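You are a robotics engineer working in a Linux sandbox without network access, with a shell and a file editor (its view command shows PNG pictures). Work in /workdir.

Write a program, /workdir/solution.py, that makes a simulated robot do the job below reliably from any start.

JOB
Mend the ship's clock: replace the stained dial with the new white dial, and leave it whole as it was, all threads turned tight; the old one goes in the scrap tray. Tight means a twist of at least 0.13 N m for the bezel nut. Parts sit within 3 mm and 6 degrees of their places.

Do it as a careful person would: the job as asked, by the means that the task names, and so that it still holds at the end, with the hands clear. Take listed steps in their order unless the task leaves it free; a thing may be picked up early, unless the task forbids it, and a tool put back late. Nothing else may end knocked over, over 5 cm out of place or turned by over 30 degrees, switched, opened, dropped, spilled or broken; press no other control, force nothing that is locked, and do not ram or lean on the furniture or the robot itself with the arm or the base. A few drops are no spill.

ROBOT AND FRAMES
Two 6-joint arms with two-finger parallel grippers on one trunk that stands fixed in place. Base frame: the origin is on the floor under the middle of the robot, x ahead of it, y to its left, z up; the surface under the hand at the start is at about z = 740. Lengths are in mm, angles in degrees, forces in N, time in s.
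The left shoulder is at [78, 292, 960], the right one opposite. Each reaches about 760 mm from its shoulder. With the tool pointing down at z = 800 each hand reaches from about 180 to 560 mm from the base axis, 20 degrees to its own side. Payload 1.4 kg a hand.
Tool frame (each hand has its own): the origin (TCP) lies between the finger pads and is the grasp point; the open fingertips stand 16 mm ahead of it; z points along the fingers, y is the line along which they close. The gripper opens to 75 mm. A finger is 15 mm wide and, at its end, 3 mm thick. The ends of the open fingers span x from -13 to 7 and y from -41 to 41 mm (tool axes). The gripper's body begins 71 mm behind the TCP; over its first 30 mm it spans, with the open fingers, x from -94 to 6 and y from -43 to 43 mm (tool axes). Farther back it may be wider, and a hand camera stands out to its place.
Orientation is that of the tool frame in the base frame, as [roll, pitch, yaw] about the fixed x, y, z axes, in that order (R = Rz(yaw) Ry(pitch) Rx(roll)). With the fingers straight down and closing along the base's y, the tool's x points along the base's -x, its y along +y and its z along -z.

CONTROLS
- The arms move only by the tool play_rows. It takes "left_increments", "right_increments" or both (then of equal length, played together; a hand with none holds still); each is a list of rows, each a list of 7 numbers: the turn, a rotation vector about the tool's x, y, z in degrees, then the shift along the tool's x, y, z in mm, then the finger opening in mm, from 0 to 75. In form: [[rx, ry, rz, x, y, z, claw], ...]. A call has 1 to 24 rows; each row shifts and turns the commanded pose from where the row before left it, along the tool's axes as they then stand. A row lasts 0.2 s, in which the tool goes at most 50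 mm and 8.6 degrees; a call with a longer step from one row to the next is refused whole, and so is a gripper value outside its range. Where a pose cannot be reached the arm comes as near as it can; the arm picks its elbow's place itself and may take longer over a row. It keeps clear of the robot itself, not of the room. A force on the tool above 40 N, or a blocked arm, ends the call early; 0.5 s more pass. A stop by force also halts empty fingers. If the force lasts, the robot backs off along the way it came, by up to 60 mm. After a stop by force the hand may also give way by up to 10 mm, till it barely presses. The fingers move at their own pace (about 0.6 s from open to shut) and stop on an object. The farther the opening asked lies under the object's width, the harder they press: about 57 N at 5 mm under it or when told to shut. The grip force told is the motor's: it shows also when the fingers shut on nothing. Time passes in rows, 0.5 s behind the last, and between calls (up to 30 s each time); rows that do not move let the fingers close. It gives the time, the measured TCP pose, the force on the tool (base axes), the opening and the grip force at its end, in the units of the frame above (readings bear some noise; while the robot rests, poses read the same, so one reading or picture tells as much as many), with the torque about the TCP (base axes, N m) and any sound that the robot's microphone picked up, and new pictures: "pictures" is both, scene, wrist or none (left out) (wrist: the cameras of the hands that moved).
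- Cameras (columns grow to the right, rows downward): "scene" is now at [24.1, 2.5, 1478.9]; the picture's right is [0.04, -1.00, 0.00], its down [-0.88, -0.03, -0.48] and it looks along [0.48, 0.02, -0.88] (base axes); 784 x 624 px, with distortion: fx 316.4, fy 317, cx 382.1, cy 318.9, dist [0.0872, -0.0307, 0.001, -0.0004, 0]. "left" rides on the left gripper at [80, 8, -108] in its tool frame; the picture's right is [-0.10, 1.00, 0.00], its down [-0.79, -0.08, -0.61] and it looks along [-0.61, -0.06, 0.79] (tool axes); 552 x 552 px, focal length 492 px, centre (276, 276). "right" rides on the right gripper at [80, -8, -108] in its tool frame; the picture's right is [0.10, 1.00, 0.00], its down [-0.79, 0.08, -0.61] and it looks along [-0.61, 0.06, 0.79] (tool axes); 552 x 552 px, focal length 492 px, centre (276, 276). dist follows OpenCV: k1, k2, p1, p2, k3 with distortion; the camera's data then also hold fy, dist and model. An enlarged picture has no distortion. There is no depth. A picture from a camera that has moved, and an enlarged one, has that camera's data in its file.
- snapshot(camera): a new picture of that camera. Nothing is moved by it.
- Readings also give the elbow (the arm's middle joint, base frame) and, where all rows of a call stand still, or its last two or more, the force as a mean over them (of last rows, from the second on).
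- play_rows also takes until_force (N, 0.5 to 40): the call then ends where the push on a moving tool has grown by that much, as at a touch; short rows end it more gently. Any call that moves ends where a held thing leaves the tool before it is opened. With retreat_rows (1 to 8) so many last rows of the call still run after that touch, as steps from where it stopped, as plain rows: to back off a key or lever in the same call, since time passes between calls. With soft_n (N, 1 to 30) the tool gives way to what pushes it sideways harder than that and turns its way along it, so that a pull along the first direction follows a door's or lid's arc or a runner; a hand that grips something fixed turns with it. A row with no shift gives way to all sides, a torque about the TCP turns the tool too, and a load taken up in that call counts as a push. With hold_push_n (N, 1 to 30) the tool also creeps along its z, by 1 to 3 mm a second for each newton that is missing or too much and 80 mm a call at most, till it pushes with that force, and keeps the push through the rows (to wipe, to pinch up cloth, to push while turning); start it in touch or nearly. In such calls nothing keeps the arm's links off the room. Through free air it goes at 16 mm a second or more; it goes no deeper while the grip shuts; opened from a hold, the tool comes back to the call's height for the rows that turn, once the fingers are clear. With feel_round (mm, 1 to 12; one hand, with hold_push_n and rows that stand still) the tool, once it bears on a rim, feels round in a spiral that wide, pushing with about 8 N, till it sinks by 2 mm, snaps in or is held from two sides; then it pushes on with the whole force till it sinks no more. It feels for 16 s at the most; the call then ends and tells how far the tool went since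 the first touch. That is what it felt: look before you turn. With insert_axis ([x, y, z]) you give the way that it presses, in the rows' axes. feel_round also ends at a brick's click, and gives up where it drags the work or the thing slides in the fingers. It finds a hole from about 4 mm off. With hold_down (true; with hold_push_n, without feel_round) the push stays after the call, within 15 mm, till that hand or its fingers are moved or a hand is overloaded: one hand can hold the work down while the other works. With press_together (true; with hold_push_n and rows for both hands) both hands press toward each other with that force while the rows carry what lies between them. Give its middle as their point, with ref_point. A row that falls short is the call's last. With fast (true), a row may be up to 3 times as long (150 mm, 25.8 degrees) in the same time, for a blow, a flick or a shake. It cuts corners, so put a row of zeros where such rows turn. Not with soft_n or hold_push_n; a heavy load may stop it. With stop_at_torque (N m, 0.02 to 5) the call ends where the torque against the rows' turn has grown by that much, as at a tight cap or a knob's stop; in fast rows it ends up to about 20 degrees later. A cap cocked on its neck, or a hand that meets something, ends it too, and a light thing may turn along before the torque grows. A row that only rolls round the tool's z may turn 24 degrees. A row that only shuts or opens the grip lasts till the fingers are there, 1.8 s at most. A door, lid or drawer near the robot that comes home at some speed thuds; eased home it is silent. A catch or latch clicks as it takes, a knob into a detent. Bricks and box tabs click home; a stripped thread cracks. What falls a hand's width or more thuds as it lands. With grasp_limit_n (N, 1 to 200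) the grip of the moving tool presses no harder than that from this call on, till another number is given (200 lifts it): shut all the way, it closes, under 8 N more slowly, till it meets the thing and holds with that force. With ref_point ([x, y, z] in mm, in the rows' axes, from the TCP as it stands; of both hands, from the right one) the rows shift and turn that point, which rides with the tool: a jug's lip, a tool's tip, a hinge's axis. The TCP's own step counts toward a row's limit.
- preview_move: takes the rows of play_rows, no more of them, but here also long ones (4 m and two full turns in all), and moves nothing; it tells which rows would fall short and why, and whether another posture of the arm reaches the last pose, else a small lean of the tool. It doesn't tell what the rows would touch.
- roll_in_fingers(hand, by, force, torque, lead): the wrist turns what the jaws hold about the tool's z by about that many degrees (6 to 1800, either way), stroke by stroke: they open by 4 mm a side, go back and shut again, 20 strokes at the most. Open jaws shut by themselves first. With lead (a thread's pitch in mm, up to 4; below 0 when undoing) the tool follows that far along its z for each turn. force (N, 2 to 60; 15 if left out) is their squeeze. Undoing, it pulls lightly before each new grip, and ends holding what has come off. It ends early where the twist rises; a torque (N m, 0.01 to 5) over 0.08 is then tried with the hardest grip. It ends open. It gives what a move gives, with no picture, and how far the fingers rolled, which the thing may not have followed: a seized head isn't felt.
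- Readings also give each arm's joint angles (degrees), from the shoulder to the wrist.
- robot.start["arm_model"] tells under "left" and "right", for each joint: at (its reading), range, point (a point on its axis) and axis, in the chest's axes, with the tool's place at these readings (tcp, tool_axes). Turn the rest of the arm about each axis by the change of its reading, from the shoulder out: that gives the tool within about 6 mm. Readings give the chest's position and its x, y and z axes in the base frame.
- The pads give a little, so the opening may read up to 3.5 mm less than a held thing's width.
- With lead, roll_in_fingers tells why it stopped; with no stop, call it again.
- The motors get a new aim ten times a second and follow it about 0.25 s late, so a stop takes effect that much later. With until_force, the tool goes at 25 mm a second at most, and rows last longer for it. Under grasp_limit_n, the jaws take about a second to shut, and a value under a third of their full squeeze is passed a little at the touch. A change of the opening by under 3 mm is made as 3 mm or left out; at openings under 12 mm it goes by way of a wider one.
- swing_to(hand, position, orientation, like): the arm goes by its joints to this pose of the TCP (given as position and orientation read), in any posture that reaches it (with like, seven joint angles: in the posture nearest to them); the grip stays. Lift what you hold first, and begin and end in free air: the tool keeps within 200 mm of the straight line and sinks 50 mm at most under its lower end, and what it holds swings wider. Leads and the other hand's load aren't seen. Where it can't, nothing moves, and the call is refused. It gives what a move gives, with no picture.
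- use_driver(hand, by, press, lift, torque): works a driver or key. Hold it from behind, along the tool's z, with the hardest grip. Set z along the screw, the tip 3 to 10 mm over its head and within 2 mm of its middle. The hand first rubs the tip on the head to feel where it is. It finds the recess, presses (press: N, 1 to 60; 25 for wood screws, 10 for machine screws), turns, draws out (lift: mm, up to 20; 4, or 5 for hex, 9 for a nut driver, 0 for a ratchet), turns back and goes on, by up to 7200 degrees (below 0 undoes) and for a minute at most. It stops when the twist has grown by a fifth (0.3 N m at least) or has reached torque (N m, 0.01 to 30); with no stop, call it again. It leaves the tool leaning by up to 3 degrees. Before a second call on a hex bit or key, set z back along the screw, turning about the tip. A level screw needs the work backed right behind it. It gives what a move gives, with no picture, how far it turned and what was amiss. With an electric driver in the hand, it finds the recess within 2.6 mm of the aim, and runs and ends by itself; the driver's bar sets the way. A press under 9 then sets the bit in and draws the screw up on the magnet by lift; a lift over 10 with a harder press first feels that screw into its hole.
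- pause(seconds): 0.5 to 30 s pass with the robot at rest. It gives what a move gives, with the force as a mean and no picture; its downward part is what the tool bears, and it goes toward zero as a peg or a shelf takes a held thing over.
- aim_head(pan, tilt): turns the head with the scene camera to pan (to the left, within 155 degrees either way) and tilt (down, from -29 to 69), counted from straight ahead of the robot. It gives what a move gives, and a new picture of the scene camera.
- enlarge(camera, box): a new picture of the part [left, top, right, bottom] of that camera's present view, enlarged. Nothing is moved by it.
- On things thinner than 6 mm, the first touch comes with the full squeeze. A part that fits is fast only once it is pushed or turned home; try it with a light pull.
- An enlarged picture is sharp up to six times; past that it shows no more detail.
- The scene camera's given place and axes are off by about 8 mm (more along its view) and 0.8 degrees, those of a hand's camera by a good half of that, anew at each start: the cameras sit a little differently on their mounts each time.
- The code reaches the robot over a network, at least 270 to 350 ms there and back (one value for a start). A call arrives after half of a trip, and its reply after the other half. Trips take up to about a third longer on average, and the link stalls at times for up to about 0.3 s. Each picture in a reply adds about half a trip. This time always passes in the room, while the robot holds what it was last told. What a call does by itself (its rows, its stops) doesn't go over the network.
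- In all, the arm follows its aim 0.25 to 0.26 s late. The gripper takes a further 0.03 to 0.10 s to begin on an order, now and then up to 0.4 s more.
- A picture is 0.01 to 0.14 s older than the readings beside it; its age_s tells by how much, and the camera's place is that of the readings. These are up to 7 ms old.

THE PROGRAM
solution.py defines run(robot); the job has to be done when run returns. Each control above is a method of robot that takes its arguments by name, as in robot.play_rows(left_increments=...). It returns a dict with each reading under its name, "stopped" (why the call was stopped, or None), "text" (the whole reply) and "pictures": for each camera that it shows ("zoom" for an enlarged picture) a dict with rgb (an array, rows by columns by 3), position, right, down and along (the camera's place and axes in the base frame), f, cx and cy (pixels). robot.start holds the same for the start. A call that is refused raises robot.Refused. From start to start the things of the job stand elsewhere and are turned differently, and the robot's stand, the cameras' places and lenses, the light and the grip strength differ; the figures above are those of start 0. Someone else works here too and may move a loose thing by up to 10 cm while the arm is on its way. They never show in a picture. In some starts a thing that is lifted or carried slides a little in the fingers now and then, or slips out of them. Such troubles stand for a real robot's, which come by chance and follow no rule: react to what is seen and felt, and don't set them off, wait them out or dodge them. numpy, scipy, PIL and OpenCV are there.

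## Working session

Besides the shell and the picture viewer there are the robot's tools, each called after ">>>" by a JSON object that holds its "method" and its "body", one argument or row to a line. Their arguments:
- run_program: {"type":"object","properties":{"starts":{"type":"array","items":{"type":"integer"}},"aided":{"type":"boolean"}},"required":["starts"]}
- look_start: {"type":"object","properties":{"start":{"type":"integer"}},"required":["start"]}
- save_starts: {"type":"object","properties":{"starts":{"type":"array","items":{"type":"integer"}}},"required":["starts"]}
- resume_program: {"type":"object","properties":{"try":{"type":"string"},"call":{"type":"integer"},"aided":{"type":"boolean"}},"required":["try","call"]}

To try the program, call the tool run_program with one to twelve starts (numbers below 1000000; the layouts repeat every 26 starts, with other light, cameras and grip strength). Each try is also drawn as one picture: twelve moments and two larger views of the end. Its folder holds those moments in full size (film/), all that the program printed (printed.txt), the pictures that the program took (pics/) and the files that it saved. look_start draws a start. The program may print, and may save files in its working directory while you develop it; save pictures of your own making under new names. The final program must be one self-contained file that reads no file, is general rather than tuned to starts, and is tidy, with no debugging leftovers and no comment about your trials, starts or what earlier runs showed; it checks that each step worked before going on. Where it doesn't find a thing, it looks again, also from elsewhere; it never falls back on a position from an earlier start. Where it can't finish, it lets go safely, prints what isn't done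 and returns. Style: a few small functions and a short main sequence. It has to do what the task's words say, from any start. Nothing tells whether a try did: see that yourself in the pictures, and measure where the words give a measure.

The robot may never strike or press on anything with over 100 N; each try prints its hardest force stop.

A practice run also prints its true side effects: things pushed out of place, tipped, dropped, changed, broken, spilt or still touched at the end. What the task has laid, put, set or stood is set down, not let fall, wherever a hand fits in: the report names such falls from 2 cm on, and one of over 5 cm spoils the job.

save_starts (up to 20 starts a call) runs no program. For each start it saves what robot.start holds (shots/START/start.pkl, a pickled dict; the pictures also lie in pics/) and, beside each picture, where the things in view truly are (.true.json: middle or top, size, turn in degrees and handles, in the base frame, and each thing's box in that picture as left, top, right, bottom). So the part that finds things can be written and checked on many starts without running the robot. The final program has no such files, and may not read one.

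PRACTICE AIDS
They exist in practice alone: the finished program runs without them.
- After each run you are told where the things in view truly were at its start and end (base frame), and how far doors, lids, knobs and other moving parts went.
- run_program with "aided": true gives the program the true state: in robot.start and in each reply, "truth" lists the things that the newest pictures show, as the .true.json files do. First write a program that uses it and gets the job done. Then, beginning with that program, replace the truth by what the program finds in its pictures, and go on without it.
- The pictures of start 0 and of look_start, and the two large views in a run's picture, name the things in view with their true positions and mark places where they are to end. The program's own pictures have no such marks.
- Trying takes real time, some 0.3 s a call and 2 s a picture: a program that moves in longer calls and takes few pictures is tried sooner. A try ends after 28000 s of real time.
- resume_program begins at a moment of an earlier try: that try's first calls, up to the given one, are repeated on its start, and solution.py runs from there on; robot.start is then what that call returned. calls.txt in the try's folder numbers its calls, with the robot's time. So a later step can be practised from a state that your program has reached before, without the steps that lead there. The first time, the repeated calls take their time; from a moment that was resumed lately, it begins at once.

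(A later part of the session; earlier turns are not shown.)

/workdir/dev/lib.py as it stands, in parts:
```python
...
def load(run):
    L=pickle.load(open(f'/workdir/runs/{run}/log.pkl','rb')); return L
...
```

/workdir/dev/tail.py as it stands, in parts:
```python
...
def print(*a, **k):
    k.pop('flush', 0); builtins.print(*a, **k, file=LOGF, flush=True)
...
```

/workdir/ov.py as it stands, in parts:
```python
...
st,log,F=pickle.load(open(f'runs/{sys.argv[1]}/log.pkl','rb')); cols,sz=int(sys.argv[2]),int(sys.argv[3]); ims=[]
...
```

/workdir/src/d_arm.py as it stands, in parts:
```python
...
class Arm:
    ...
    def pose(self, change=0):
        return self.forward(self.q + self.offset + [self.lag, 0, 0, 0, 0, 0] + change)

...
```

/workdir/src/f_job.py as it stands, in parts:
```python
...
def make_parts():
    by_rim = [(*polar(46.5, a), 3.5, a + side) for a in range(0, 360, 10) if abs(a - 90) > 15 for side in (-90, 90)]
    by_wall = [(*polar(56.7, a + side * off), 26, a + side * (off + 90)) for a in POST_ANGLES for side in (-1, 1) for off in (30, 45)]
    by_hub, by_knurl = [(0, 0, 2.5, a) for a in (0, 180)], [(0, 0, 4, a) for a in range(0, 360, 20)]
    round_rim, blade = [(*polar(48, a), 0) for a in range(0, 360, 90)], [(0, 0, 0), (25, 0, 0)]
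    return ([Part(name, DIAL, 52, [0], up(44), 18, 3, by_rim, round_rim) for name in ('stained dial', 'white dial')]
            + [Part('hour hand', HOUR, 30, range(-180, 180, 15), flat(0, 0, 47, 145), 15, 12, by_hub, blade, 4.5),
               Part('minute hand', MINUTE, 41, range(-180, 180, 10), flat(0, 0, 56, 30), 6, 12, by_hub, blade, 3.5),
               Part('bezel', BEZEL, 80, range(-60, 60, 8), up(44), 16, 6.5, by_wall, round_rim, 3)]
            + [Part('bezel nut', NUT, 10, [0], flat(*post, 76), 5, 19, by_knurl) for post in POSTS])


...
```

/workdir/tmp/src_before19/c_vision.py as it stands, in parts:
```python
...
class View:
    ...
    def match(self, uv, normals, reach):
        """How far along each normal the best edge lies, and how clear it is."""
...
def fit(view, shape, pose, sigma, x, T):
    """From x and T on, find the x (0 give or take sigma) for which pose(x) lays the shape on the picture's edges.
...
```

```bash
cd /workdir; for s in 0 8 11 3 6 16; do echo "=== $s"; grep -E "STEP|^[a-z_]+: |GAVE|Traceback" runs/020_start$s/log.txt | cut -c1-130 | awk '{printf "%s ; ", $0} END {print ""}' | sed -e 's/STEP //g' -e 's/bezel nut/nut/g'; done
```

```text
=== 0
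[13 28s 64r] 0 unscrew nut ; [42 124s 468r] 1 unscrew nut ; [71 218s 814r] 2 unscrew nut ; [101 316s 1180r] 3 take_off bezel ; [117 344s 1268r] 4 take_off minute hand ; [132 371s 1351r] 5 take_off hour hand ; [148 401s 1446r] 6 scrap stained dial ; [169 446s 1562r] 7 install white dial ; [200 499s 1712r] 8 install hour hand ; [234 554s 1910r] 9 install minute hand ; [262 597s 2054r] 10 install bezel ; [297 654s 2195r] 11 screw_on nut ; [352 791s 2580r] 12 screw_on nut ; [407 930s 2928r] 13 screw_on nut ; 
=== 8
[13 29s 71r] 0 unscrew nut ; [43 130s 490r] 1 unscrew nut ; [72 225s 841r] 2 unscrew nut ; [101 320s 1217r] 3 take_off bezel ; [117 349s 1301r] 4 take_off minute hand ; [132 377s 1401r] 5 take_off hour hand ; take_off: the hour hand does not come up ; take_off: the hour hand is not in the fingers ; [179 474s 1771r] 6 scrap stained dial ; scrap: the clock is not in its place ; [211 545s 1945r] 7 install white dial ; [246 602s 2098r] 8 install hour hand ; install: the fingers have missed the hour hand ; install: the fingers have missed the hour hand ; install: the fingers have missed the hour hand ; install: the fingers have missed the hour hand ; install: the fingers have missed the hour hand ; install: the fingers have missed the hour hand ; [303 709s 2370r] GAVE UP install has failed for the hour hand ; 
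=== 11
[13 28s 65r] 0 unscrew nut ; [42 123s 465r] 1 unscrew nut ; unscrew: stopped in row 9 (left hand): the held thing left the tool; the commanded pose is now the measured one ; [85 244s 894r] 2 unscrew nut ; [114 337s 1234r] 3 take_off bezel ; [130 364s 1323r] 4 take_off minute hand ; take_off: the minute hand does not come up ; [169 424s 1549r] 5 take_off hour hand ; [186 456s 1646r] 6 scrap stained dial ; [207 499s 1757r] 7 install white dial ; [246 561s 1963r] 8 install hour hand ; [282 617s 2106r] 9 install minute hand ; [314 667s 2231r] 10 install bezel ; install: row 1 steps farther than a row can; nothing moved ; install: row 1 steps farther than a row can; nothing moved ; install: row 1 steps farther than a row can; nothing moved ; install: a pose was out of reach ; [398 820s 2660r] 11 screw_on nut ; [449 948s 2981r] 12 screw_on nut ; [528 1141s 3632r] 13 screw_on nut ; screw_on: the nut does not go home ; screw_on: the fingers have missed the nut ; 
=== 3
[13 29s 69r] 0 unscrew nut ; [42 125s 506r] 1 unscrew nut ; [73 227s 897r] 2 unscrew nut ; [104 329s 1278r] 3 take_off bezel ; [122 364s 1400r] 4 take_off minute hand ; [137 393s 1493r] 5 take_off hour hand ; [154 426s 1595r] 6 scrap stained dial ; [175 468s 1714r] 7 install white dial ; install: the white dial is not in its place ; [233 571s 2037r] 8 install hour hand ; [272 639s 2195r] 9 install minute hand ; install: the minute hand does not snap on ; install: the minute hand does not snap on ; install: the minute hand does not snap on ; [422 906s 2863r] 10 install bezel ; install: the bezel does not go home ; install: the bezel does not sit right ; install: the clock is not in its place ; install: the clock is not in its place ; install: the clock is not in its place ; install: the clock is not in its place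 ; [561 1170s 3575r] GAVE UP install has failed for the bezel ; 
=== 6
[13 28s 68r] 0 unscrew nut ; [43 127s 479r] 1 unscrew nut ; [72 223s 832r] 2 unscrew nut ; [125 364s 1376r] 3 take_off bezel ; [141 392s 1472r] 4 take_off minute hand ; [156 420s 1555r] 5 take_off hour hand ; [174 456s 1665r] 6 scrap stained dial ; [194 492s 1777r] 7 install white dial ; [251 596s 2104r] 8 install hour hand ; [286 654s 2244r] 9 install minute hand ; install: the minute hand is not in the fingers ; install: the minute hand is not in the fingers ; [351 772s 2508r] 10 install bezel ; [386 830s 2658r] 11 screw_on nut ; [446 980s 3054r] 12 screw_on nut ; [509 1140s 3532r] 13 screw_on nut ; 
=== 16
[13 28s 67r] 0 unscrew nut ; [54 148s 585r] 1 unscrew nut ; [84 247s 945r] 2 unscrew nut ; [113 341s 1307r] 3 take_off bezel ; take_off: the bezel does not come up ; [136 382s 1457r] 4 take_off minute hand ; take_off: the minute hand does not come up ; take_off: the minute hand does not come up ; [199 480s 1791r] 5 take_off hour hand ; [218 519s 1921r] 6 scrap stained dial ; [239 568s 2052r] 7 install white dial ; [273 622s 2157r] 8 install hour hand ; [312 686s 2317r] 9 install minute hand ; [358 767s 2575r] 10 install bezel ; install: stopped in row 5 (left hand): the held thing left the tool; the commanded pose is now the measured one ; [417 866s 2814r] 11 screw_on nut ; [481 1048s 3286r] 12 screw_on nut ; [532 1189s 3709r] 13 screw_on nut ; 
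```

```bash
cd /workdir && awk '/STEP 7/,0' runs/020_start0/log.txt | grep -v "fit@" | grep -v stroke | cut -c1-210 | head -120
```

```text
[169 446s 1562r] STEP 7 install white dial
[172 453s 1576r] visit white dial -> True
[179 470s 1615r] take white dial rel[-245.81  194.62  -41.66   -0.1     0.49    4.63] h=-41.2 tip [626.73 208.19   7.53] head -12.8 z [22.71 -4.66] aim-read [-1.47 -0.94 -3.76] F [-2.83, 0.63, 0.99] T [-0.05, -
[181 474s 1626r] lift white dial rel[-244.84  190.97  -17.66   -1.      0.31    4.43] h=-16.8 tip [622.88 208.38  31.68] head -13.0 z [21.85 -4.69] aim-read [ 3.69 -0.01 11.11] F [0.5, 0.2, -1.6] T [-0.01, 0.01
[190 487s 1667r] hover white dial rel[-0.2   0.8  21.55  0.22  0.1   0.31] h=21.7 tip [364.77  32.22  71.41] head -21.0 z [21.59 -8.27] aim-read [ 0.89 -0.56 -0.26] F [-0.3, 0.1, 0.8] T [0.0, 0.03, -0.02] w 2.4
[191 489s 1672r]   lower rows 4 [-0.38  0.58 14.96  0.03  0.21  0.32] h=15.1 F [0.0, 0.5, -0.7]
[192 490s 1677r]   lower rows 4 [-0.44  0.22  9.63  0.03  0.21  0.28] h=9.8 F [-0.5, -0.3, 0.2]
[193 492s 1681r]   lower rows 4 [-0.8  -0.52  3.41  0.03  0.21  0.25] h=3.6 F [0.0, -1.1, 0.3]
[194 494s 1686r]   lower rows 4 [-0.25  0.87 -0.5   0.13  0.2   0.18] h=-0.3 F [-0.3, 1.5, 1.9]
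[196 494s 1691r] lower white dial rel[ 0.05 -0.07 -0.55 -0.06  0.1   0.17] h=-0.5 tip [363.91  32.28  49.14] head -21.2 z [21.39 -8.21] aim-read [ 0.15 -0.16 -3.14] F [-0.3, 1.5, 1.9] T [-0.03, 0.03, 0.0] w 2.4
[198 499s 1707r] release white dial
[200 499s 1712r] gauge white dial -> 0.6353558871557583 tip [363.55  33.1   66.36] head -21.5 z [21.16 -8.34] aim-read [ 1.05 -1.58  2.78] F [-0.2, 0.3, -1.0] T [-0.01, -0.04, 0.04] w 14.4 0.0
[200 499s 1712r] DONE [('clock case', [379, 77, 783], -106, 0), ('white dial', [376, 78, 789], -106, 0)] [ 379.34   76.16  784.     -0.     -0.   -107.21]
[200 499s 1712r] STEP 8 install hour hand
[207 512s 1738r] take hour hand rel[-177.05  -73.6   -41.53   -0.21   -0.29  -98.1 ] h=-41.4 tip [283.91 -89.42   6.96] head -60.3 z [ 0.14 -0.14] aim-read [ 1.57 -0.22 -2.22] F [1.04, -1.93, 0.43] T [-0.01, 0.
[209 516s 1750r] lift hour hand rel[-176.62  -69.37   -8.93    0.25    0.23  -98.23] h=-8.9 tip [281.67 -85.82  39.57] head -60.5 z [-0.23  0.34] aim-read [ 2.13 -3.39  4.65] F [0.5, 0.7, -1.3] T [-0.01, -0.03,
[218 530s 1798r] hover hour hand rel[-0.58  1.71 17.12  0.37  0.4   0.34] h=17.1 tip [376.77  76.31  65.55] head 38.7 z [ 0.25 -0.41] aim-read [ 0.68 -2.03 -1.11] F [-1.3, 0.1, -0.4] T [0.05, 0.03, 0.01] w 11.4
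[219 532s 1803r]   lower rows 4 [ 0.67 -1.51 13.44 -0.53  0.09 -0.06] h=13.4 F [-0.4, 0.7, 0.3]
[223 540s 1843r]   lower rows 27 [ 0.08 -0.22  4.48  0.1   0.22 -0.46] h=4.5 F [-1.8, 2.0, -0.4]
[224 542s 1850r]   lower rows 4 [ 0.05 -0.35  0.77 -0.2   0.12 -0.49] h=0.8 F [0.6, -0.5, 2.7]
[226 542s 1859r] lower hour hand rel[-0.28 -0.11  1.68 -0.3   0.15 -0.54] h=1.7 tip [378.67  75.33  49.51] head 38.5 z [ 0.52 -1.02] aim-read [ 0.17 -2.12 -4.42] F [0.6, -0.5, 2.7] T [0.09, -0.08, 0.05] w 11.4 
[227 545s 1868r]   press rows 4 [-0.28 -0.1   1.58 -0.3   0.15 -0.56] h=1.6 F [-0.5, 1.5, 6.3]
[228 546s 1876r]   press rows 4 [-0.26 -0.15  1.39 -0.3   0.15 -0.55] h=1.4 F [-2.0, 1.4, 9.6]
[229 548s 1884r]   press rows 4 [-1.39 -0.63  1.09 -0.4   0.55 -0.73] h=1.1 F [-0.7, 2.1, 13.3]
   [230 play_rows] heard: snap
[230 550s 1892r]   press rows 4 [-2.06 -0.25 -0.3  -0.5   0.94 -0.77] h=-0.3 F [-1.5, 3.4, 17.7]
[230 550s 1892r] press hour hand rel[-2.06 -0.25 -0.3  -0.5   0.94 -0.77] h=-0.3 tip [377.35  74.14  47.54] head 38.3 z [ 0.01 -1.66] aim-read [  0.97  -1.62 -34.42] F [-1.5, 3.4, 17.7] T [0.08, -0.17, 0.08] w 
[232 554s 1906r] release hour hand
[234 554s 1910r] gauge hour hand -> 0.32701396436335867 tip [377.81  75.15  64.14] head 38.3 z [-0.46 -1.57] aim-read [-0.04 -0.54  3.99] F [-0.2, 0.1, -0.8] T [-0.03, 0.0, 0.02] w 23.4 0.0
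[234 554s 1910r] DONE [('clock case', [379, 77, 783], -106, 0), ('hour hand', [382, 85, 792], -107, 0)] [379.28  76.14 787.     0.     0.    37.8 ]
[234 554s 1910r] STEP 9 install minute hand
[241 568s 1937r] take minute hand rel[-196.    -14.56  -59.23   -0.13    0.15   70.02] h=-59.2 tip [321.01 264.12  -0.7 ] head -7.0 z [-0.14  0.06] aim-read [-2.81  0.22  0.25] F [0.35, -0.03, 0.96] T [-0.02, -
[242 570s 1943r] lift minute hand rel[-196.28  -14.71  -40.22   -0.35    0.5    69.8 ] h=-40.2 tip [320.83 264.37  18.31] head -7.2 z [-0.53  0.13] aim-read [ 0.02 -0.66  2.99] F [-0.9, 0.1, -1.4] T [0.0, 0.01,
[251 583s 1993r] hover minute hand rel[ 0.61  0.85  9.38  0.42  0.2  -0.08] h=9.4 tip [380.34  76.25  67.6 ] head -78.6 z [0.73 0.72] aim-read [-1.4   0.85 -2.36] F [-0.5, -0.6, 1.4] T [0.0, 0.04, -0.02] w 11.0
[252 584s 2000r]   lower rows 4 [ 0.85  0.15  3.27  0.31 -0.1  -0.32] h=3.3 F [-0.3, 0.2, 1.8]
[253 586s 2009r]   lower rows 4 [ 0.96  0.16 -0.69  0.31 -0.1  -0.23] h=-0.7 F [0.8, -1.7, 5.6]
[255 586s 2016r] lower minute hand rel[ 0.69  0.24 -0.27  0.26  0.18  0.02] h=-0.3 tip [379.75  75.8   57.78] head -78.8 z [0.65 0.36] aim-read [-1.81  1.73 -5.33] F [0.8, -1.7, 5.6] T [-0.13, 0.09, 0.01] w 11.
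[256 589s 2026r]   press rows 4 [ 0.76  0.32 -0.47  0.26  0.18 -0.01] h=-0.5 F [0.6, 0.3, 6.9]
[257 591s 2033r]   press rows 4 [ 1.02  0.28 -0.85  0.25  0.08 -0.04] h=-0.9 F [0.3, -1.4, 9.9]
   [258 play_rows] heard: snap
[258 592s 2040r]   press rows 4 [ 0.78  0.08 -1.75  0.25  0.08 -0.02] h=-1.7 F [1.7, -2.4, 14.1]
[258 592s 2040r] press minute hand rel[ 0.78  0.08 -1.75  0.25  0.08 -0.02] h=-1.7 tip [379.62  75.68  56.31] head -78.8 z [0.67 0.26] aim-read [ -1.81   1.63 -27.83] F [1.7, -2.4, 14.1] T [-0.16, 0.12, -0.07] 
[260 597s 2051r] release minute hand
[262 597s 2054r] gauge minute hand -> 0.8135693855980987 tip [379.65  76.4   72.6 ] head -79.6 z [0.37 0.43] aim-read [ 0.13 -1.29  3.67] F [0.1, 0.2, -0.9] T [-0.01, -0.04, 0.05] w 23.2 0.0
[262 597s 2054r] DONE [('clock case', [379, 77, 783], -106, 0), ('minute hand', [377, 63, 800], -106, 0)] [379.33  76.15 796.     0.     0.   -77.17]
[262 597s 2054r] STEP 10 install bezel
[269 610s 2074r] take bezel rel[-198.54   33.54  -44.97   -0.28    0.05   55.88] h=-44.8 tip [449.47 203.28  23.66] head -21.6 z [-0.58 -0.25] aim-read [-1.74 -0.07 -0.99] F [-1.44, 0.15, 0.51] T [0.02, -0.09, 
[271 614s 2082r] lift bezel rel[-197.54   30.38  -23.64   -1.28    0.22   55.76] h=-22.8 tip [446.47 203.31  45.36] head -21.7 z [-1.56 -0.26] aim-read [ 2.76  0.26 12.27] F [0.6, 1.1, -3.1] T [-0.12, 0.01, 0.0
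[280 626s 2110r] hover bezel rel[ 0.26  0.66 18.17  0.22  0.2   0.01] h=18.4 tip [324.86  62.57  87.24] head -76.1 z [1.52 0.38] aim-read [ 4.87 -0.3   6.6 ] F [0.7, -0.3, -2.5] T [-0.02, 0.18, 0.05] w 6.4 57.2
[281 628s 2114r]   lower rows 4 [ 0.73  1.2  15.72  0.28  0.11 -0.11] h=16.0 F [-1.6, 0.4, -1.5]
[285 637s 2140r]   lower rows 27 [ 0.29  0.36  8.02 -0.12  0.05 -0.75] h=8.1 F [3.5, -5.3, -2.9]
[286 638s 2145r]   lower rows 4 [ 0.38  0.13  4.96 -0.08 -0.03 -0.71] h=5.0 F [-0.7, 1.9, 0.2]
[290 647s 2172r]   lower rows 27 [-1.49  0.18  0.83 -0.26  0.34 -0.68] h=1.1 F [-0.9, 1.3, -1.5]
[291 648s 2177r]   lower rows 4 [-1.2   0.35  0.75 -0.21  0.26 -0.74] h=1.0 F [-0.3, 1.6, -1.0]
[293 648s 2183r] lower bezel rel[ 0.04  0.09  0.33 -0.01  0.01 -0.99] h=0.3 tip [324.46  63.9   69.12] head -76.9 z [2.09 0.77] aim-read [ 4.97 -1.81 -0.31] F [-0.3, 1.6, -1.0] T [-0.14, 0.06, -0.1] w 6.2 57.5
[295 654s 2191r] release bezel
[297 654s 2195r] gauge bezel -> 0.5221028076920077 tip [324.5   64.15  85.81] head -77.2 z [1.87 0.73] aim-read [ 0.46 -0.29  3.52] F [-0.2, 0.3, -0.4] T [-0.02, 0.0, 0.0] w 17.2 0.0
[297 654s 2195r] DONE [('clock case', [379, 77, 783], -106, 0), ('glazed bezel', [365, 81, 800], -106, 0), ('bezel nut', [285, -4, 746], -14, 0), ('bezel nut', [317, 183, 746], 92, 0), ('bezel nut', [323, -32, 
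[297 654s 2195r] STEP 11 screw_on bezel nut
[304 666s 2211r] take bezel nut rel[  43.93  -99.29  -76.3     0.27    0.09 -121.57] h=-76.3 tip [287.86  -6.35   9.53] head -48.4 z [ 0.09 -0.44] aim-read [-0.87  0.43 -2.29] F [0.75, -1.35, 1.05] T [0.0, 0.02
[305 668s 2215r] lift bezel nut rel[  43.89  -98.65  -58.33   -0.01    0.09 -121.7 ] h=-58.3 tip [288.49  -6.52  27.5 ] head -48.5 z [ 0.04 -0.22] aim-read [-0.42  0.38  4.04] F [1.2, -1.9, -1.3] T [-0.01, 0.0,
[314 681s 2249r] hover bezel nut rel[ -0.88   1.35   8.4   -0.08   0.09 -54.21] h=8.4 tip [396.86   7.03  95.33] head 18.9 z [ 0.35 -0.3 ] aim-read [-0.82  1.1  -0.78] F [1.7, -1.6, 0.9] T [0.01, 0.06, 0.01] w 
[315 683s 2255r]   lower rows 4 [ -0.36   0.83   6.57   0.42  -0.06 -54.27] h=6.6 F [-0.5, 0.1, 1.6]
[319 692s 2293r]   lower rows 27 [  0.02  -1.34   1.28   0.06  -0.42 -54.41] h=1.3 F [-7.9, 5.3, -2.2]
[320 693s 2299r]   lower rows 4 [  0.55  -1.1    1.49   0.1   -0.55 -54.48] h=1.5 F [0.8, -0.6, 3.4]
[322 693s 2309r] lower bezel nut rel[  1.18  -1.55   1.67   0.1   -0.64 -54.5 ] h=1.7 tip [393.54   6.09  88.57] head 18.6 z [ 0.1  -0.79] aim-read [ 0.15  1.14 -7.99] F [0.8, -0.6, 3.4] T [0.01, -0.04, -0.05] 
[324 698s 2318r] release bezel nut
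[326 698s 2321r] gauge bezel nut -> 5.0053199326519895 tip [392.55   6.9  103.05] head 18.6 z [-0.41 -0.43] aim-read [ 1.35 -0.81  5.79] F [-0.5, 0.0, -0.6] T [0.0, 0.0, 0.01] w 30.2 0.0
[332 710s 2337r] approach bezel nut tip [396.73   6.89  86.17] head 71.2 z [ 0.03 -0.18] aim-read [ 0.25  1.99 -2.35] F [1.6, -0.8, 0.0] T [-0.01, -0.02, -0.02] w 30.2 0.0
   [345 play_rows] stopped in row 11 (left hand): the torque grew by the amount asked; the commanded pose is now the measured one
   [348 play_rows] stopped in row 5 (left hand): the torque grew by the amount asked; the commanded pose is now the measured one
[349 789s 2574r] tighten bezel nut -> True tip [395.12   6.21  80.62] head 70.7 z [-0.21  0.01] aim-read [-0.25 -0.06  1.37] F [3.2, -1.3, 0.4] T [0.04, -0.02, -0.05] w 29.8 0.0
[352 791s 2580r] gauge bezel nut -> 1.2001029410776087 tip [394.81   8.58 101.47] head 70.9 z [-0.62  0.29] aim-read [ 1.   -1.73  4.02] F [-0.5, -0.6, -1.1] T [-0.04, -0.01, -0.04] w 29.8 0.1
[352 791s 2580r] DONE [('clock case', [379, 77, 783], -106, 0), ('bezel nut', [391, 9, 822], 2, 0), ('bezel nut', [317, 183, 746], 92, 0), ('bezel nut', [323, -32, 746], 53, 0)] [ 395.35    6.68  816.     -0.  
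[352 791s 2580r] STEP 12 screw_on bezel nut
[359 804s 2598r] take bezel nut rel[ -20.19 -125.38  -81.47   -0.02   -0.2   -81.33] h=-81.5 tip [317.76 180.49   2.98] head 11.5 z [-0.45 -0.18] aim-read [ 0.52 -0.02 -1.25] F [1.41, -0.86, 0.58] T [0.02, -0.0
[360 806s 2603r] lift bezel nut rel[ -20.26 -128.62  -62.5    -0.2    -0.36  -81.28] h=-62.5 tip [314.7  181.51  21.96] head 11.6 z [-0.66 -0.12] aim-read [ 2.97 -0.96  3.03] F [-0.3, -0.4, -0.7] T [0.01, -0.01
[369 819s 2632r] hover bezel nut rel[   0.22    0.52    7.58   -1.08    0.42 -118.33] h=7.6 tip [431.51 124.2   92.43] head -25.4 z [-0.44  1.03] aim-read [ 1.47  0.73 -1.71] F [-7.8, 4.2, -0.9] T [-0.04, -0.03
[370 821s 2636r]   lower rows 4 [   0.89    1.59    5.79   -0.5     0.72 -118.32] h=5.8 F [4.8, -2.4, 2.9]
[374 829s 2667r]   lower rows 27 [  -0.37   -0.14    1.42   -0.15    0.27 -117.97] h=1.4 F [-0.5, 0.3, 2.0]
[375 831s 2673r]   lower rows 4 [  -0.41   -0.17    1.02   -0.15    0.27 -118.01] h=1.0 F [-1.6, 0.0, 4.1]
[377 831s 2679r] lower bezel nut rel[  -0.11   -0.78    1.48   -0.36   -0.32 -118.03] h=1.5 tip [430.42 124.79  86.04] head -25.0 z [-0.52  0.15] aim-read [ 1.34 -0.03 -8.36] F [-1.6, 0.0, 4.1] T [0.13, -0.21, 
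[379 836s 2688r] release bezel nut
[381 836s 2691r] gauge bezel nut -> 5.62346894589432 tip [428.15 125.9  102.52] head -24.9 z [-0.94  0.38] aim-read [ 1.85 -1.21  3.31] F [0.2, -0.5, -0.9] T [0.0, -0.02, -0.01] w 30.4 0.0
[387 849s 2707r] approach bezel nut tip [430.5  124.67  85.27] head 86.8 z [-0.38 -0.44] aim-read [ 0.79 -1.57 -1.56] F [0.5, -0.5, 0.3] T [0.04, 0.01, 0.03] w 30.4 0.1
   [400 play_rows] stopped in row 10 (left hand): the torque grew by the amount asked; the commanded pose is now the measured one
   [403 play_rows] stopped in row 4 (left hand): the torque grew by the amount asked; the commanded pose is now the measured one
[404 929s 2923r] tighten bezel nut -> True tip [429.6  125.73  78.99] head 87.0 z [-0.62  0.35] aim-read [ 1.02 -2.08  2.93] F [-2.7, 0.9, -0.7] T [-0.02, 0.01, 0.0] w 30.2 0.1
[407 930s 2928r] gauge bezel nut -> 0.8584424551530678 tip [428.21 127.    98.99] head 87.4 z [-1.1   0.56] aim-read [ 1.58 -1.56  5.31] F [-0.4, 0.8, -0.3] T [0.0, -0.04, -0.03] w 30.2 0.1
[407 930s 2928r] DONE [('clock case', [380, 77, 783], -106, 0), ('bezel nut', [391, 10, 822], 3, 0), ('bezel nut', [426, 128, 822], 43, 0), ('bezel nut', [323, -32, 746], 53, 0)] [ 431.26  124.46  816.     -0. 
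[407 930s 2928r] STEP 13 screw_on bezel nut
[415 947s 2949r] take bezel nut rel[ 119.35   55.07  -73.82    0.22   -0.14 -125.89] h=-73.8 tip [328.23 -32.13  10.21] head -53.4 z [-0.24 -0.07] aim-read [-1.08  1.18 -2.15] F [-1.47, 2.33, 1.21] T [-0.05, -0
[416 949s 2953r] lift bezel nut rel[ 118.56   54.2   -57.96   -0.61   -0.41 -125.57] h=-58.0 tip [327.64 -31.16  26.1 ] head -53.1 z [-0.58  0.55] aim-read [-0.26 -1.49  6.04] F [-4.9, 5.2, -0.2] T [-0.04, -0.0
[425 961s 2985r] hover bezel nut rel[  -0.51   -0.53    7.04   -0.11    0.19 -111.02] h=7.0 tip [309.74  98.58  91.25] head -38.6 z [-0.14  0.18] aim-read [ 0.22  2.56 -0.36] F [-1.2, 1.3, 0.0] T [0.01, 0.02, -
[426 962s 2991r]   lower rows 4 [  -0.42   -1.15    2.44   -0.29   -0.18 -111.36] h=2.4 F [1.7, -0.1, 2.5]
[427 964s 2999r]   lower rows 4 [  -0.53   -1.28    1.35   -0.29   -0.17 -111.43] h=1.3 F [1.0, -2.2, 3.8]
[429 964s 3006r] lower bezel nut rel[  -0.96   -1.6     1.76   -0.56   -0.39 -111.43] h=1.8 tip [308.82  99.24  85.93] head -39.0 z [-0.49  0.38] aim-read [ 0.87  1.35 -6.35] F [1.0, -2.2, 3.8] T [0.06, -0.12, 
[431 969s 3016r] release bezel nut
[433 969s 3019r] gauge bezel nut -> 5.175460201820876 tip [309.74  98.12 102.04] head -38.4 z [-0.74  0.69] aim-read [-0.46  0.89  3.78] F [-0.3, -0.8, -0.8] T [-0.01, -0.04, -0.04] w 30.2 0.1
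[439 982s 3036r] approach bezel nut tip [310.43  98.65  84.89] head 73.0 z [-0.19 -0.04] aim-read [-0.06  1.4   0.24] F [0.6, -0.2, -0.9] T [0.04, 0.02, 0.02] w 30.2 0.0
   [452 play_rows] stopped in row 11 (left hand): the torque grew by the amount asked; the commanded pose is now the measured one
   [455 play_rows] stopped in row 4 (left hand): the torque grew by the amount asked; the commanded pose is now the measured one
[456 1062s 3293r] tighten bezel nut -> True tip [311.97  95.9   81.73] head 73.7 z [-0.18  0.01] aim-read [-1.25  0.07  0.3 ] F [0.2, 0.5, -0.7] T [0.0, 0.0, -0.05] w 29.8 0.0
[459 1063s 3300r] gauge bezel nut -> 1.3875432591475874 tip [310.71  97.85 104.9 ] head 74.5 z [-0.42  0.18] aim-read [ 1.57 -1.81  1.86] F [0.5, -0.1, -0.9] T [-0.01, -0.01, 0.01] w 29.8 0.0
[459 1063s 3300r] DONE [('clock case', [379, 77, 783], -106, 0), ('bezel nut', [391, 9, 822], 3, 0), ('bezel nut', [425, 128, 822], 43, 0), ('bezel nut', [306, 98, 822], 50, 0)] [ 311.27   96.58  816.     -0.  
[459 1063s 3300r] ALL DONE
[460 1068s 3305r] end
```

```bash
cd /workdir && cat > lg.sh <<'E'
#!/bin/bash
# lg.sh run from to [fits]
awk -v a=$2 -v b=$3 'match($0,/^ *\[([0-9]+) /){n=substr($0,RSTART,RLENGTH); gsub(/[^0-9]/,"",n); n+=0} match($0,/fit@[0-9]+/){n=substr($0,RSTART+4,RLENGTH-4)+0} n>=a && n<=b' runs/$1/log.txt | { if [ -z "$4" ]; then grep -v 'fit@'; else cat; fi; } | grep -v '  stroke' | sed -E 's/ +/ /g; s/\[ /[/g; s/ [0-9]+s [0-9]+r\]/]/; s/ T \[[^]]*\]//; s/; the commanded pose.*//' | cut -c1-${W:-200}
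E
chmod +x lg.sh; ./lg.sh 020_start8 132 262 1; cat ov.py
```

```text
 fit@132 q=0.93 n=204 [0.41 -0.44 0.43 -1.21 0.2 0.43]
[132] DONE [('clock case', [373, 97, 783], -56, 0), ('minute hand', [466, 356, 744], -18, 0)] [456.84 347.89 738.79 0.16 0.45 11.44]
[132] STEP 5 take_off hour hand
 fit@134 q=0.90 n=725 [-0. -0.02 0.01 0.14 0.04 0.03 0.16 -0.02 0. ]
 fit@136 q=0.87 n=693 [-0.02 -0.03 -0.01 -0. 0.02 -0.07 0.05 0.01 0.03]
[140] take hour hand rel[0. 0.14 -0. -0. 0. -0. ] h=-0.0 tip [372. 87.33 46.1 ] head -92.2 z [0.6 0.36] aim-read [-2.81 3.3 -5.29] F [-1.25, 0.84, 2.58] w 11.6 51.1
take_off: the hour hand does not come up
 fit@153 q=0.95 n=108 [-3.2 -1.63 4.14 0.08 0.03 -0.1 ]
 fit@154 q=0.87 n=788 [-2.43 0.04 0.23 -0.5 -0.02 0.03 -0.61 0.1 1.04]
 fit@156 q=0.87 n=578 [-0.04 0.01 0.01 -0.03 -0.03 0.03 0.02 0.1 0.09]
 fit@157 q=0.87 n=192 [0.21 -0.26 0.3 -0.18 -0.68 0.7 ]
[157] gauge hour hand -> 0.6752267653660539 tip [373.38 85.83 138.82] head -33.5 z [4.41 -2.69] aim-read [-0.68 2.88 1.33] F [-2.93, 2.04, -0.63] w 75.0 0.1
 fit@159 q=0.83 n=711 [-0.01 -0.07 -0.02 0.04 0.05 -0.13 0.09 -0.1 -0.01]
 fit@161 q=0.77 n=697 [0.04 -0.05 -0.07 -0.2 0.11 -0.1 0.15 -0.07 -0.16]
[165] take hour hand rel[-0. 0.01 0. -0. -0. -0. ] h=0.0 tip [372.16 87.07 45.37] head -94.3 z [-0.13 -0.18] aim-read [-0.21 3.83 -4.17] F [-0.58, -0.4, 2.96] w 11.6 50.8
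 [166 play_rows] heard: pop
[167] lift hour hand rel[-1.24 -0.49 28.29 0.71 -0.31 0.28] h=28.4 tip [372.55 85.81 73.66] head -94.0 z [-0.81 0.18] aim-read [-0.03 2.18 5.38] F [-0.4, -0.2, -2.1] w 10.8 51.1
 fit@168 q=0.57 n=132 [0.67 1.18 0.01 -0.11 0.01 1.05]
 fit@170 q=0.52 n=132 [0.07 -0.03 0.01 0.16 0.13 0.52]
take_off: the hour hand is not in the fingers
[172] lift hour hand rel[87.96 100.34 21.95 0.09 -0.52 68.2 ] h=22.2 tip [280.97 182.63 67.38] head -26.8 z [-1.13 0.67] aim-read [0.45 1.91 3.24] F [-0.5, -0.4, 0.0] w 10.8 51.0
[176] release hour hand
 fit@179 q=0.96 n=193 [-8.44 -1.35 -0.67 -0.9 0.05 0.1 ]
[179] visit hour hand -> True
[179] DONE [('clock case', [368, 95, 783], -60, 0), ('hour hand', [265, 196, 744], 0, 0)] [281.37 186.89 739.1 -0.11 0.1 145.63]
[179] STEP 6 scrap stained dial
 fit@182 q=0.47 n=543 [0.07 0.04 -0.11 -0.22 -0.08 -0.43 -0.47 0.04 0.04]
 fit@182 q=0.49 n=533 [0.59 0.37 -3.6 -0. -0.07 -0.13 -0.19 0.02 -0. ]
scrap: the clock is not in its place
 fit@186 q=0.99 n=108 [-3.11 -1.37 3.63 0.03 0.02 -0.06]
 fit@187 q=0.73 n=756 [-0.08 0.08 0.14 0.22 -0.11 0.08 -0.2 0.06 0.01]
 fit@189 q=0.67 n=556 [-0.03 -0.01 -0.01 -0.1 0.03 -0.01 0.01 0.11 0.05]
 fit@190 q=0.76 n=232 [0.02 -0.15 0.11 0.25 -0.18 -0.11]
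[190] gauge stained dial -> 0.43370862565854074 tip [372.42 83.98 139.4 ] head -34.1 z [4.3 -2.91] aim-read [0.38 4.57 0.53] F [-3.75, 2.1, -0.87] w 74.7 0.0
 fit@193 q=0.77 n=532 [0.06 0.08 -0.23 -0.17 0.49 -0.45 -0.77 0.1 -0.14]
 fit@195 q=0.73 n=393 [0. 0.03 -0.12 -0.11 0.21 -0.14 -0.1 0.03 -0.12]
[198] take stained dial rel[-0.16 -0.44 -0. -0. -0. -0. ] h=-0.0 tip [325.67 80.5 50.42] head -259.5 z [0.26 0.67] aim-read [0.86 0.44 -1.16] F [-0.25, -0.75, 0.9] w 2.7 51.0
[200] lift stained dial rel[1.55 -3.4 29.68 -0.87 -0.5 0.07] h=30.4 tip [324.05 77.57 80.61] head -259.4 z [-0.23 -0.2 ] aim-read [1.98 2.28 7.81] F [-0.5, 0.3, -1.1] w 2.7 50.7
 fit@201 q=0.76 n=157 [0. -1.21 0.27 -0.76 0.84 0.03]
 fit@203 q=0.83 n=194 [-1.03 2.92 -2.05 0.78 0.34 0.78]
[203] visit scrap tray -> True
 fit@205 q=0.79 n=157 [-0. 0.11 -0.14 0.11 -0.06 0.22]
[208] release stained dial
 fit@209 q=0.83 n=195 [0.93 0.51 -0.09 1.56 0.82 0.54]
 fit@211 q=0.94 n=196 [0.34 2.72 4.1 -4.92 -0.12 -1.71]
[211] visit scrap tray -> True
[211] DONE [('clock case', [368, 95, 783], -60, 0), ('stained dial', [430, -188, 749], -145, 0)] [437.56 -190.89 741.56 1.02 -0.8 -143.14]
[211] STEP 7 install white dial
 fit@214 q=0.89 n=275 [-0.55 5.87 7.3 -2.1 0.37 -0.18]
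[214] visit white dial -> True
 fit@216 q=0.80 n=243 [-1.34 -0.74 -0.54 -3.02 0.32 0.24]
 fit@218 q=0.79 n=184 [5.21 -0.37 -0.07 -2.59 0.55 0.63]
[221] take white dial rel[-177.05 82.67 -46.59 -0.06 0.91 78.77] h=-46.0 tip [355.12 328.74 0.51] head -0.9 z [-0.54 0.03] aim-read [0.17 3.85 -0.02] F [0.24, -0.33, 0.22] w 2.7 51.1
[223] lift white dial rel[-175.46 80.69 -12.23 -0.28 1.19 78.78] h=-11.4 tip [354.24 326.37 34.77] head -0.9 z [-0.85 -0.07] aim-read [0.75 2.66 5.01] F [0.4, 0.5, -0.6] w 2.7 51.1
 fit@224 q=0.80 n=139 [0. 2.52 -0.84 -0.01 -0.44 -0.16]
 fit@226 q=0.75 n=138 [-0. -0.04 0.25 0.33 0.26 0. ]
 fit@227 q=0.67 n=284 [-0.01 -0.01 -0. 0.01 -0.07 -0.04 0.09 0.01 0.02]
 fit@229 q=0.78 n=138 [-0. -0.2 0.13 0.37 0.09 0.09]
 fit@230 q=0.74 n=275 [-0.01 -0.01 -0. 0.01 0.12 0.02 -0.05 0.02 0.02]
[232] hover white dial rel[-0.35 -0.59 20.11 0.44 0.58 -0.27] h=20.6 tip [417.11 94.73 66.55] head -83.2 z [-0.03 0.52] aim-read [0.05 3.44 2.05] F [-2.0, 1.0, 0.0] w 2.7 51.7
[233] lower rows 4 [1.84 -0.31 15.55 0.52 -0.22 -0.47] h=16.0 F [0.3, 0.4, 0.7]
[234] lower rows 4 [1.35 -0.66 9.99 0.38 -0.05 -0.51] h=10.3 F [-0.2, -0.6, -0.1]
[235] lower rows 4 [1.91 -0.36 4.95 0.43 -0.18 -0.42] h=5.3 F [-0.6, -1.3, 0.1]
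[236] lower rows 4 [2.14 0.05 3.57 0.52 -0.22 -0.48] h=4.0 F [0.2, -0.2, 3.3]
 fit@237 q=0.72 n=138 [-0. 0.02 0.28 0.05 0.06 -0.31]
 fit@238 q=0.63 n=222 [-0. -0.01 -0.02 -0.08 0.09 -0.02 -0.05 0.16 -0. ]
[240] lower rows 27 [-0.13 0.55 -0.09 0.4 0.04 -0.29] h=0.2 F [0.7, -0.7, 2.7]
 fit@241 q=0.71 n=137 [0. 0.07 -0.22 0.21 -0.58 -0.29]
 fit@242 q=0.65 n=222 [0.01 0.01 0.01 0.03 0.03 0.04 -0.04 0.08 -0.02]
[242] lower white dial rel[-0.29 0.33 -0.26 -0.12 -0.18 -0.36] h=-0.1 tip [417.86 95.07 45.94] head -83.4 z [0.02 0.34] aim-read [-0.22 3.38 -1.41] F [0.7, -0.7, 2.7] w 2.7 50.8
[244] release white dial
 fit@245 q=0.67 n=213 [0.04 0.03 0.01 0.08 -0.23 0. 0.12 0.09 -0.09]
 fit@246 q=0.76 n=175 [-0.02 -0.54 0.06 0.88 0.42 -0.34]
[246] gauge white dial -> 1.3626514071250007 tip [419.61 92.39 61.09] head -83.1 z [0.21 0.56] aim-read [0.31 2.24 5.93] F [-1.4, 2.2, -0.2] w 13.7 0.0
[246] DONE [('clock case', [368, 95, 783], -60, 0), ('white dial', [365, 93, 789], -61, 0)] [372.15 87.73 784. 0. 0. -59.5 ]
[246] STEP 8 install hour hand
 fit@248 q=0.95 n=192 [-0.63 0.07 -0.21 -0.88 -0.1 0.03]
 fit@250 q=0.88 n=192 [-0.09 -0.46 0.58 -1.8 0.09 0.09]
install: the fingers have missed the hour hand
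 fit@256 q=0.95 n=193 [0.6 -0.5 8.1 -1.78 -0.03 -0.11]
[256] visit hour hand -> True
 fit@258 q=0.94 n=192 [-0.41 0.85 1.82 -1.01 -0.17 0.02]
 fit@260 q=0.87 n=192 [0.17 -0. -0.14 -1.94 0.12 0. ]
install: the fingers have missed the hour hand
import sys,pickle,cv2,numpy as np
# ov.py run cols size n1 n2 ... : pictures of calls (with fit overlays); 'a-b' ranges; prefix r = raw
st,log,F=pickle.load(open(f'runs/{sys.argv[1]}/log.pkl','rb')); cols,sz=int(sys.argv[2]),int(sys.argv[3]); ims=[]
for a in sys.argv[4:]:
    raw=a[0]=='r'; a=a.lstrip('r'); ns=range(int(a.split('-')[0]),int(a.split('-')[-1])+1)
    for n in ns:
        if n>len(log): continue
        for c,p in log[n-1][2]['pictures'].items():
            im=cv2.imdecode(p['rgb'],1)[...,::-1].copy(); k=sz/max(im.shape[:2]); im=cv2.resize(im,None,fx=k,fy=k,interpolation=cv2.INTER_AREA if k<1 else cv2.INTER_CUBIC); t=str(n)
            for j,f in enumerate([f for f in F if f['n']==n and not raw]):
                t+=' q%.2f'%f['q']
                for u,o in zip((f['uv']+.5)*k-.5,f['ok']):
                    if abs(u).max()<3000: cv2.circle(im,tuple(int(x*16) for x in u),14 if o else 8,[(255,0,255),(0,0,255),(255,255,0)][j%3] if o else (128,128,128),-1,cv2.LINE_AA,4)
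            c=np.zeros((sz,sz,3),np.uint8); c[:im.shape[0],:im.shape[1]]=im; cv2.putText(c,t,(5,18),0,.55,(0,0,255),2); ims.append(c)
cols=min(cols,len(ims))
while len(ims)%cols: ims.append(ims[0]*0)
cv2.imwrite('tmp/a.png',np.vstack([np.hstack(ims[i:i+cols]) for i in range(0,len(ims),cols)]))
```

```bash
cd /workdir && cat > rows.py <<'E'
import sys,pickle,numpy as np
np.set_printoptions(precision=1,suppress=True,linewidth=200)
st,log,F=pickle.load(open(f'runs/{sys.argv[1]}/log.pkl','rb'))
for n in range(int(sys.argv[2]),int(sys.argv[3])+1):
    name,k,r=log[n-1]; side=next((x.split('_')[0] for x in k if 'increments' in x),k.get('camera'))
    if name!='play_rows': print(n,name,side); continue
    R=np.array(k[side+'_increments']); ex=[l for l in r['text'].split('\n') if l.startswith(('heard','stopped')) or 'reach' in l]
    print(n,side[0],len(R),'sum',R[:,:6].sum(0),'claw',R[-1,6],'pos',np.array(r[side+'_position']),np.array(r[side+'_orientation']),'F',r[side+'_force'],'w',r[side+'_width'],' '.join(ex)[:120])
E
python rows.py 020_start8 137 172; python ov.py 020_start8 3 420 136 168 170 182 260 250
```

```text
137 l 5 sum [-0.2  0.2  0.1  0.1  0.8  9.4] claw 23.0 pos [371.1  94.3 813.3] [-179.9   -2.6   87.4] F [0.0, -0.3, 0.9] w 23.0 
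138 l 5 sum [-0.2  0.3  0.1  0.8  0.3  6.4] claw 23.0 pos [370.4  95.  805.9] [179.6  -2.9  87.2] F [-3.3, 3.2, 0.7] w 23.0 
139 l 4 sum [-0.  -0.   0.  -0.4 -0.   8. ] claw 23.0 pos [371.9  95.3 803.4] [179.5  -2.8  87.3] F [0.9, -0.2, 2.8] w 23.2 
140 l 2 sum [0. 0. 0. 0. 0. 0.] claw 0.0 pos [372.   95.8 803.5] [179.6  -2.9  87.4] F [-0.4, -0.2, 3.4] w 11.6 
141 l 7 sum [ -0.3  -0.3  -0.4  -2.3   2.8 -27.5] claw 0.0 pos [366.7  93.9 804.5] [-178.8   -2.4   87.3] F [-4.5, 2.9, -9.9] w 11.2 
142 l 11 sum [ 0.  0.  0.  0.  0. -1.] claw 0.0 pos [366.7  93.6 804.8] [-178.5   -2.6   88.2] F [-1.5, 2.4, -9.8] w 11.2 
143 l 11 sum [ 0.   0.   0.  -0.  -0.  -0.1] claw 0.0 pos [366.7  94.  805.5] [-178.7   -2.1   88.2] F [-1.6, 3.9, -11.7] w 11.2 
144 l 11 sum [ 0.   0.   0.  -0.  -0.  -0.3] claw 0.0 pos [367.1  93.9 806.3] [-178.6   -2.3   88. ] F [1.7, -0.6, -12.9] w 11.2 
145 l 2 sum [ 0.   0.  -0.   0.   0.  -0.8] claw 0.0 pos [367.1  94.1 806.1] [-178.6   -2.3   88. ] F [-2.5, 3.6, -10.4] w 11.2 
146 l 3 sum [ 1.8 -0.6 -0.6 -2.1 -5.   0.1] claw 0.0 pos [366.7  93.5 806. ] [-178.    -2.6   88.3] F [0.0, 2.7, -9.4] w 11.2 
147 l 10 sum [ 0.  -0.   0.  -0.   0.   0.2] claw 0.0 pos [366.8  93.6 806.1] [-177.9   -2.2   88.9] F [-5.0, 5.2, -10.8] w 11.2 
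148 l 11 sum [ 0.   0.   0.  -0.  -0.   0.1] claw 0.0 pos [366.6  93.2 806.2] [-178.    -2.3   88.9] F [-4.1, 5.0, -11.4] w 11.2 
149 l 11 sum [ 0.  -0.   0.  -0.  -0.   0.4] claw 0.0 pos [366.9  93.5 807.3] [-178.2   -2.2   88.6] F [-2.0, 3.6, -11.3] w 11.2 
150 l 2 sum [ 0.   0.  -0.   0.  -0.  -1.1] claw 0.0 pos [367.   93.4 807.4] [-177.8   -2.5   88.6] F [-2.5, 3.1, -10.3] w 11.2 
151 l 11 sum [ 0.8  0.2 -0.7 -0.  -0.1 -3.1] claw 22.2 pos [367.4  92.5 827.4] [-177.5   -2.8   88.9] F [1.0, -0.3, -2.1] w 22.2 
152 l 13 sum [ -3.9  -5.1 -56.8  54.6 -32.  -63.4] claw 75.0 pos [322.3 125.6 894.7] [178.    3.1 145. ] F [1.3, -1.1, 0.9] w 75.0 
153 snapshot left
154 snapshot left
155 l 5 sum [  0.1   0.6   1.5 -57.5  -1.7   3.1] claw 75.0 pos [367.2  93.3 895.3] [178.    2.9 144.3] F [-1.8, 1.7, -0.9] w 75.0 
156 snapshot left
157 enlarge left
158 l 12 sum [ 2.4  4.  60.6 -5.7  5.8 54.3] claw 23.0 pos [372.9  89.6 843.3] [-179.5   -2.5   83.6] F [0.0, 0.6, 1.1] w 23.4 
159 snapshot left
160 l 5 sum [ 0.4  0.2  0.4  3.2 -5.4 22.2] claw 23.0 pos [365.7  94.5 821.5] [-179.2   -2.7   83.2] F [3.2, -1.4, -0.1] w 23.4 
161 snapshot left
162 l 5 sum [-0.2 -0.   0.  -1.8  2.5  8.2] claw 23.0 pos [366.4  94.5 812.2] [-178.8   -2.9   83.2] F [-1.4, 0.9, 0.0] w 23.4 
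163 l 5 sum [-0.5 -0.2 -0.  -1.2  2.1  4.9] claw 23.0 pos [369.2  92.4 807. ] [-179.4   -2.7   83.1] F [-0.2, 0.2, 1.3] w 23.4 
164 l 4 sum [-0.  -0.   0.  -0.4  0.1  8. ] claw 23.0 pos [370.5  91.7 803.2] [-179.7   -2.6   83.2] F [0.6, 0.6, 3.3] w 23.4 
165 l 2 sum [0. 0. 0. 0. 0. 0.] claw 0.0 pos [368.1  92.2 803. ] [-179.2   -2.5   83.4] F [-1.1, 0.5, 2.4] w 11.6 
166 l 7 sum [  0.2  -0.1  -0.7  -2.1   0.6 -26.3] claw 0.0 pos [367.5  91.3 814.9] [-178.    -3.1   83.7] F [0.6, 0.0, -2.4] w 10.8 heard: pop
167 l 4 sum [  0.    0.   -0.    0.5  -0.2 -11.7] claw 0.0 pos [368.5  90.5 831.4] [-178.5   -2.8   83.6] F [-0.4, -0.2, -2.1] w 10.8 
168 enlarge left
169 l 17 sum [  1.    0.9 -67.5 126.7 -51.5  57.3] claw 0.0 pos [276.9 191.6 787.3] [178.2  -2.8 151. ] F [0.0, 0.3, 0.0] w 10.8 
170 enlarge left
171 l 6 sum [ -0.1  -0.2   0.2  -2.6  -2.8 -23.6] claw 0.0 pos [275.6 189.1 806.4] [178.1  -3.6 150.9] F [-0.6, 1.9, -1.4] w 10.8 
172 l 5 sum [  0.    0.    0.    0.9   0.6 -19. ] claw 0.0 pos [276.2 189.1 825.1] [178.1  -3.4 151. ] F [-0.5, -0.4, 0.0] w 10.8 
```

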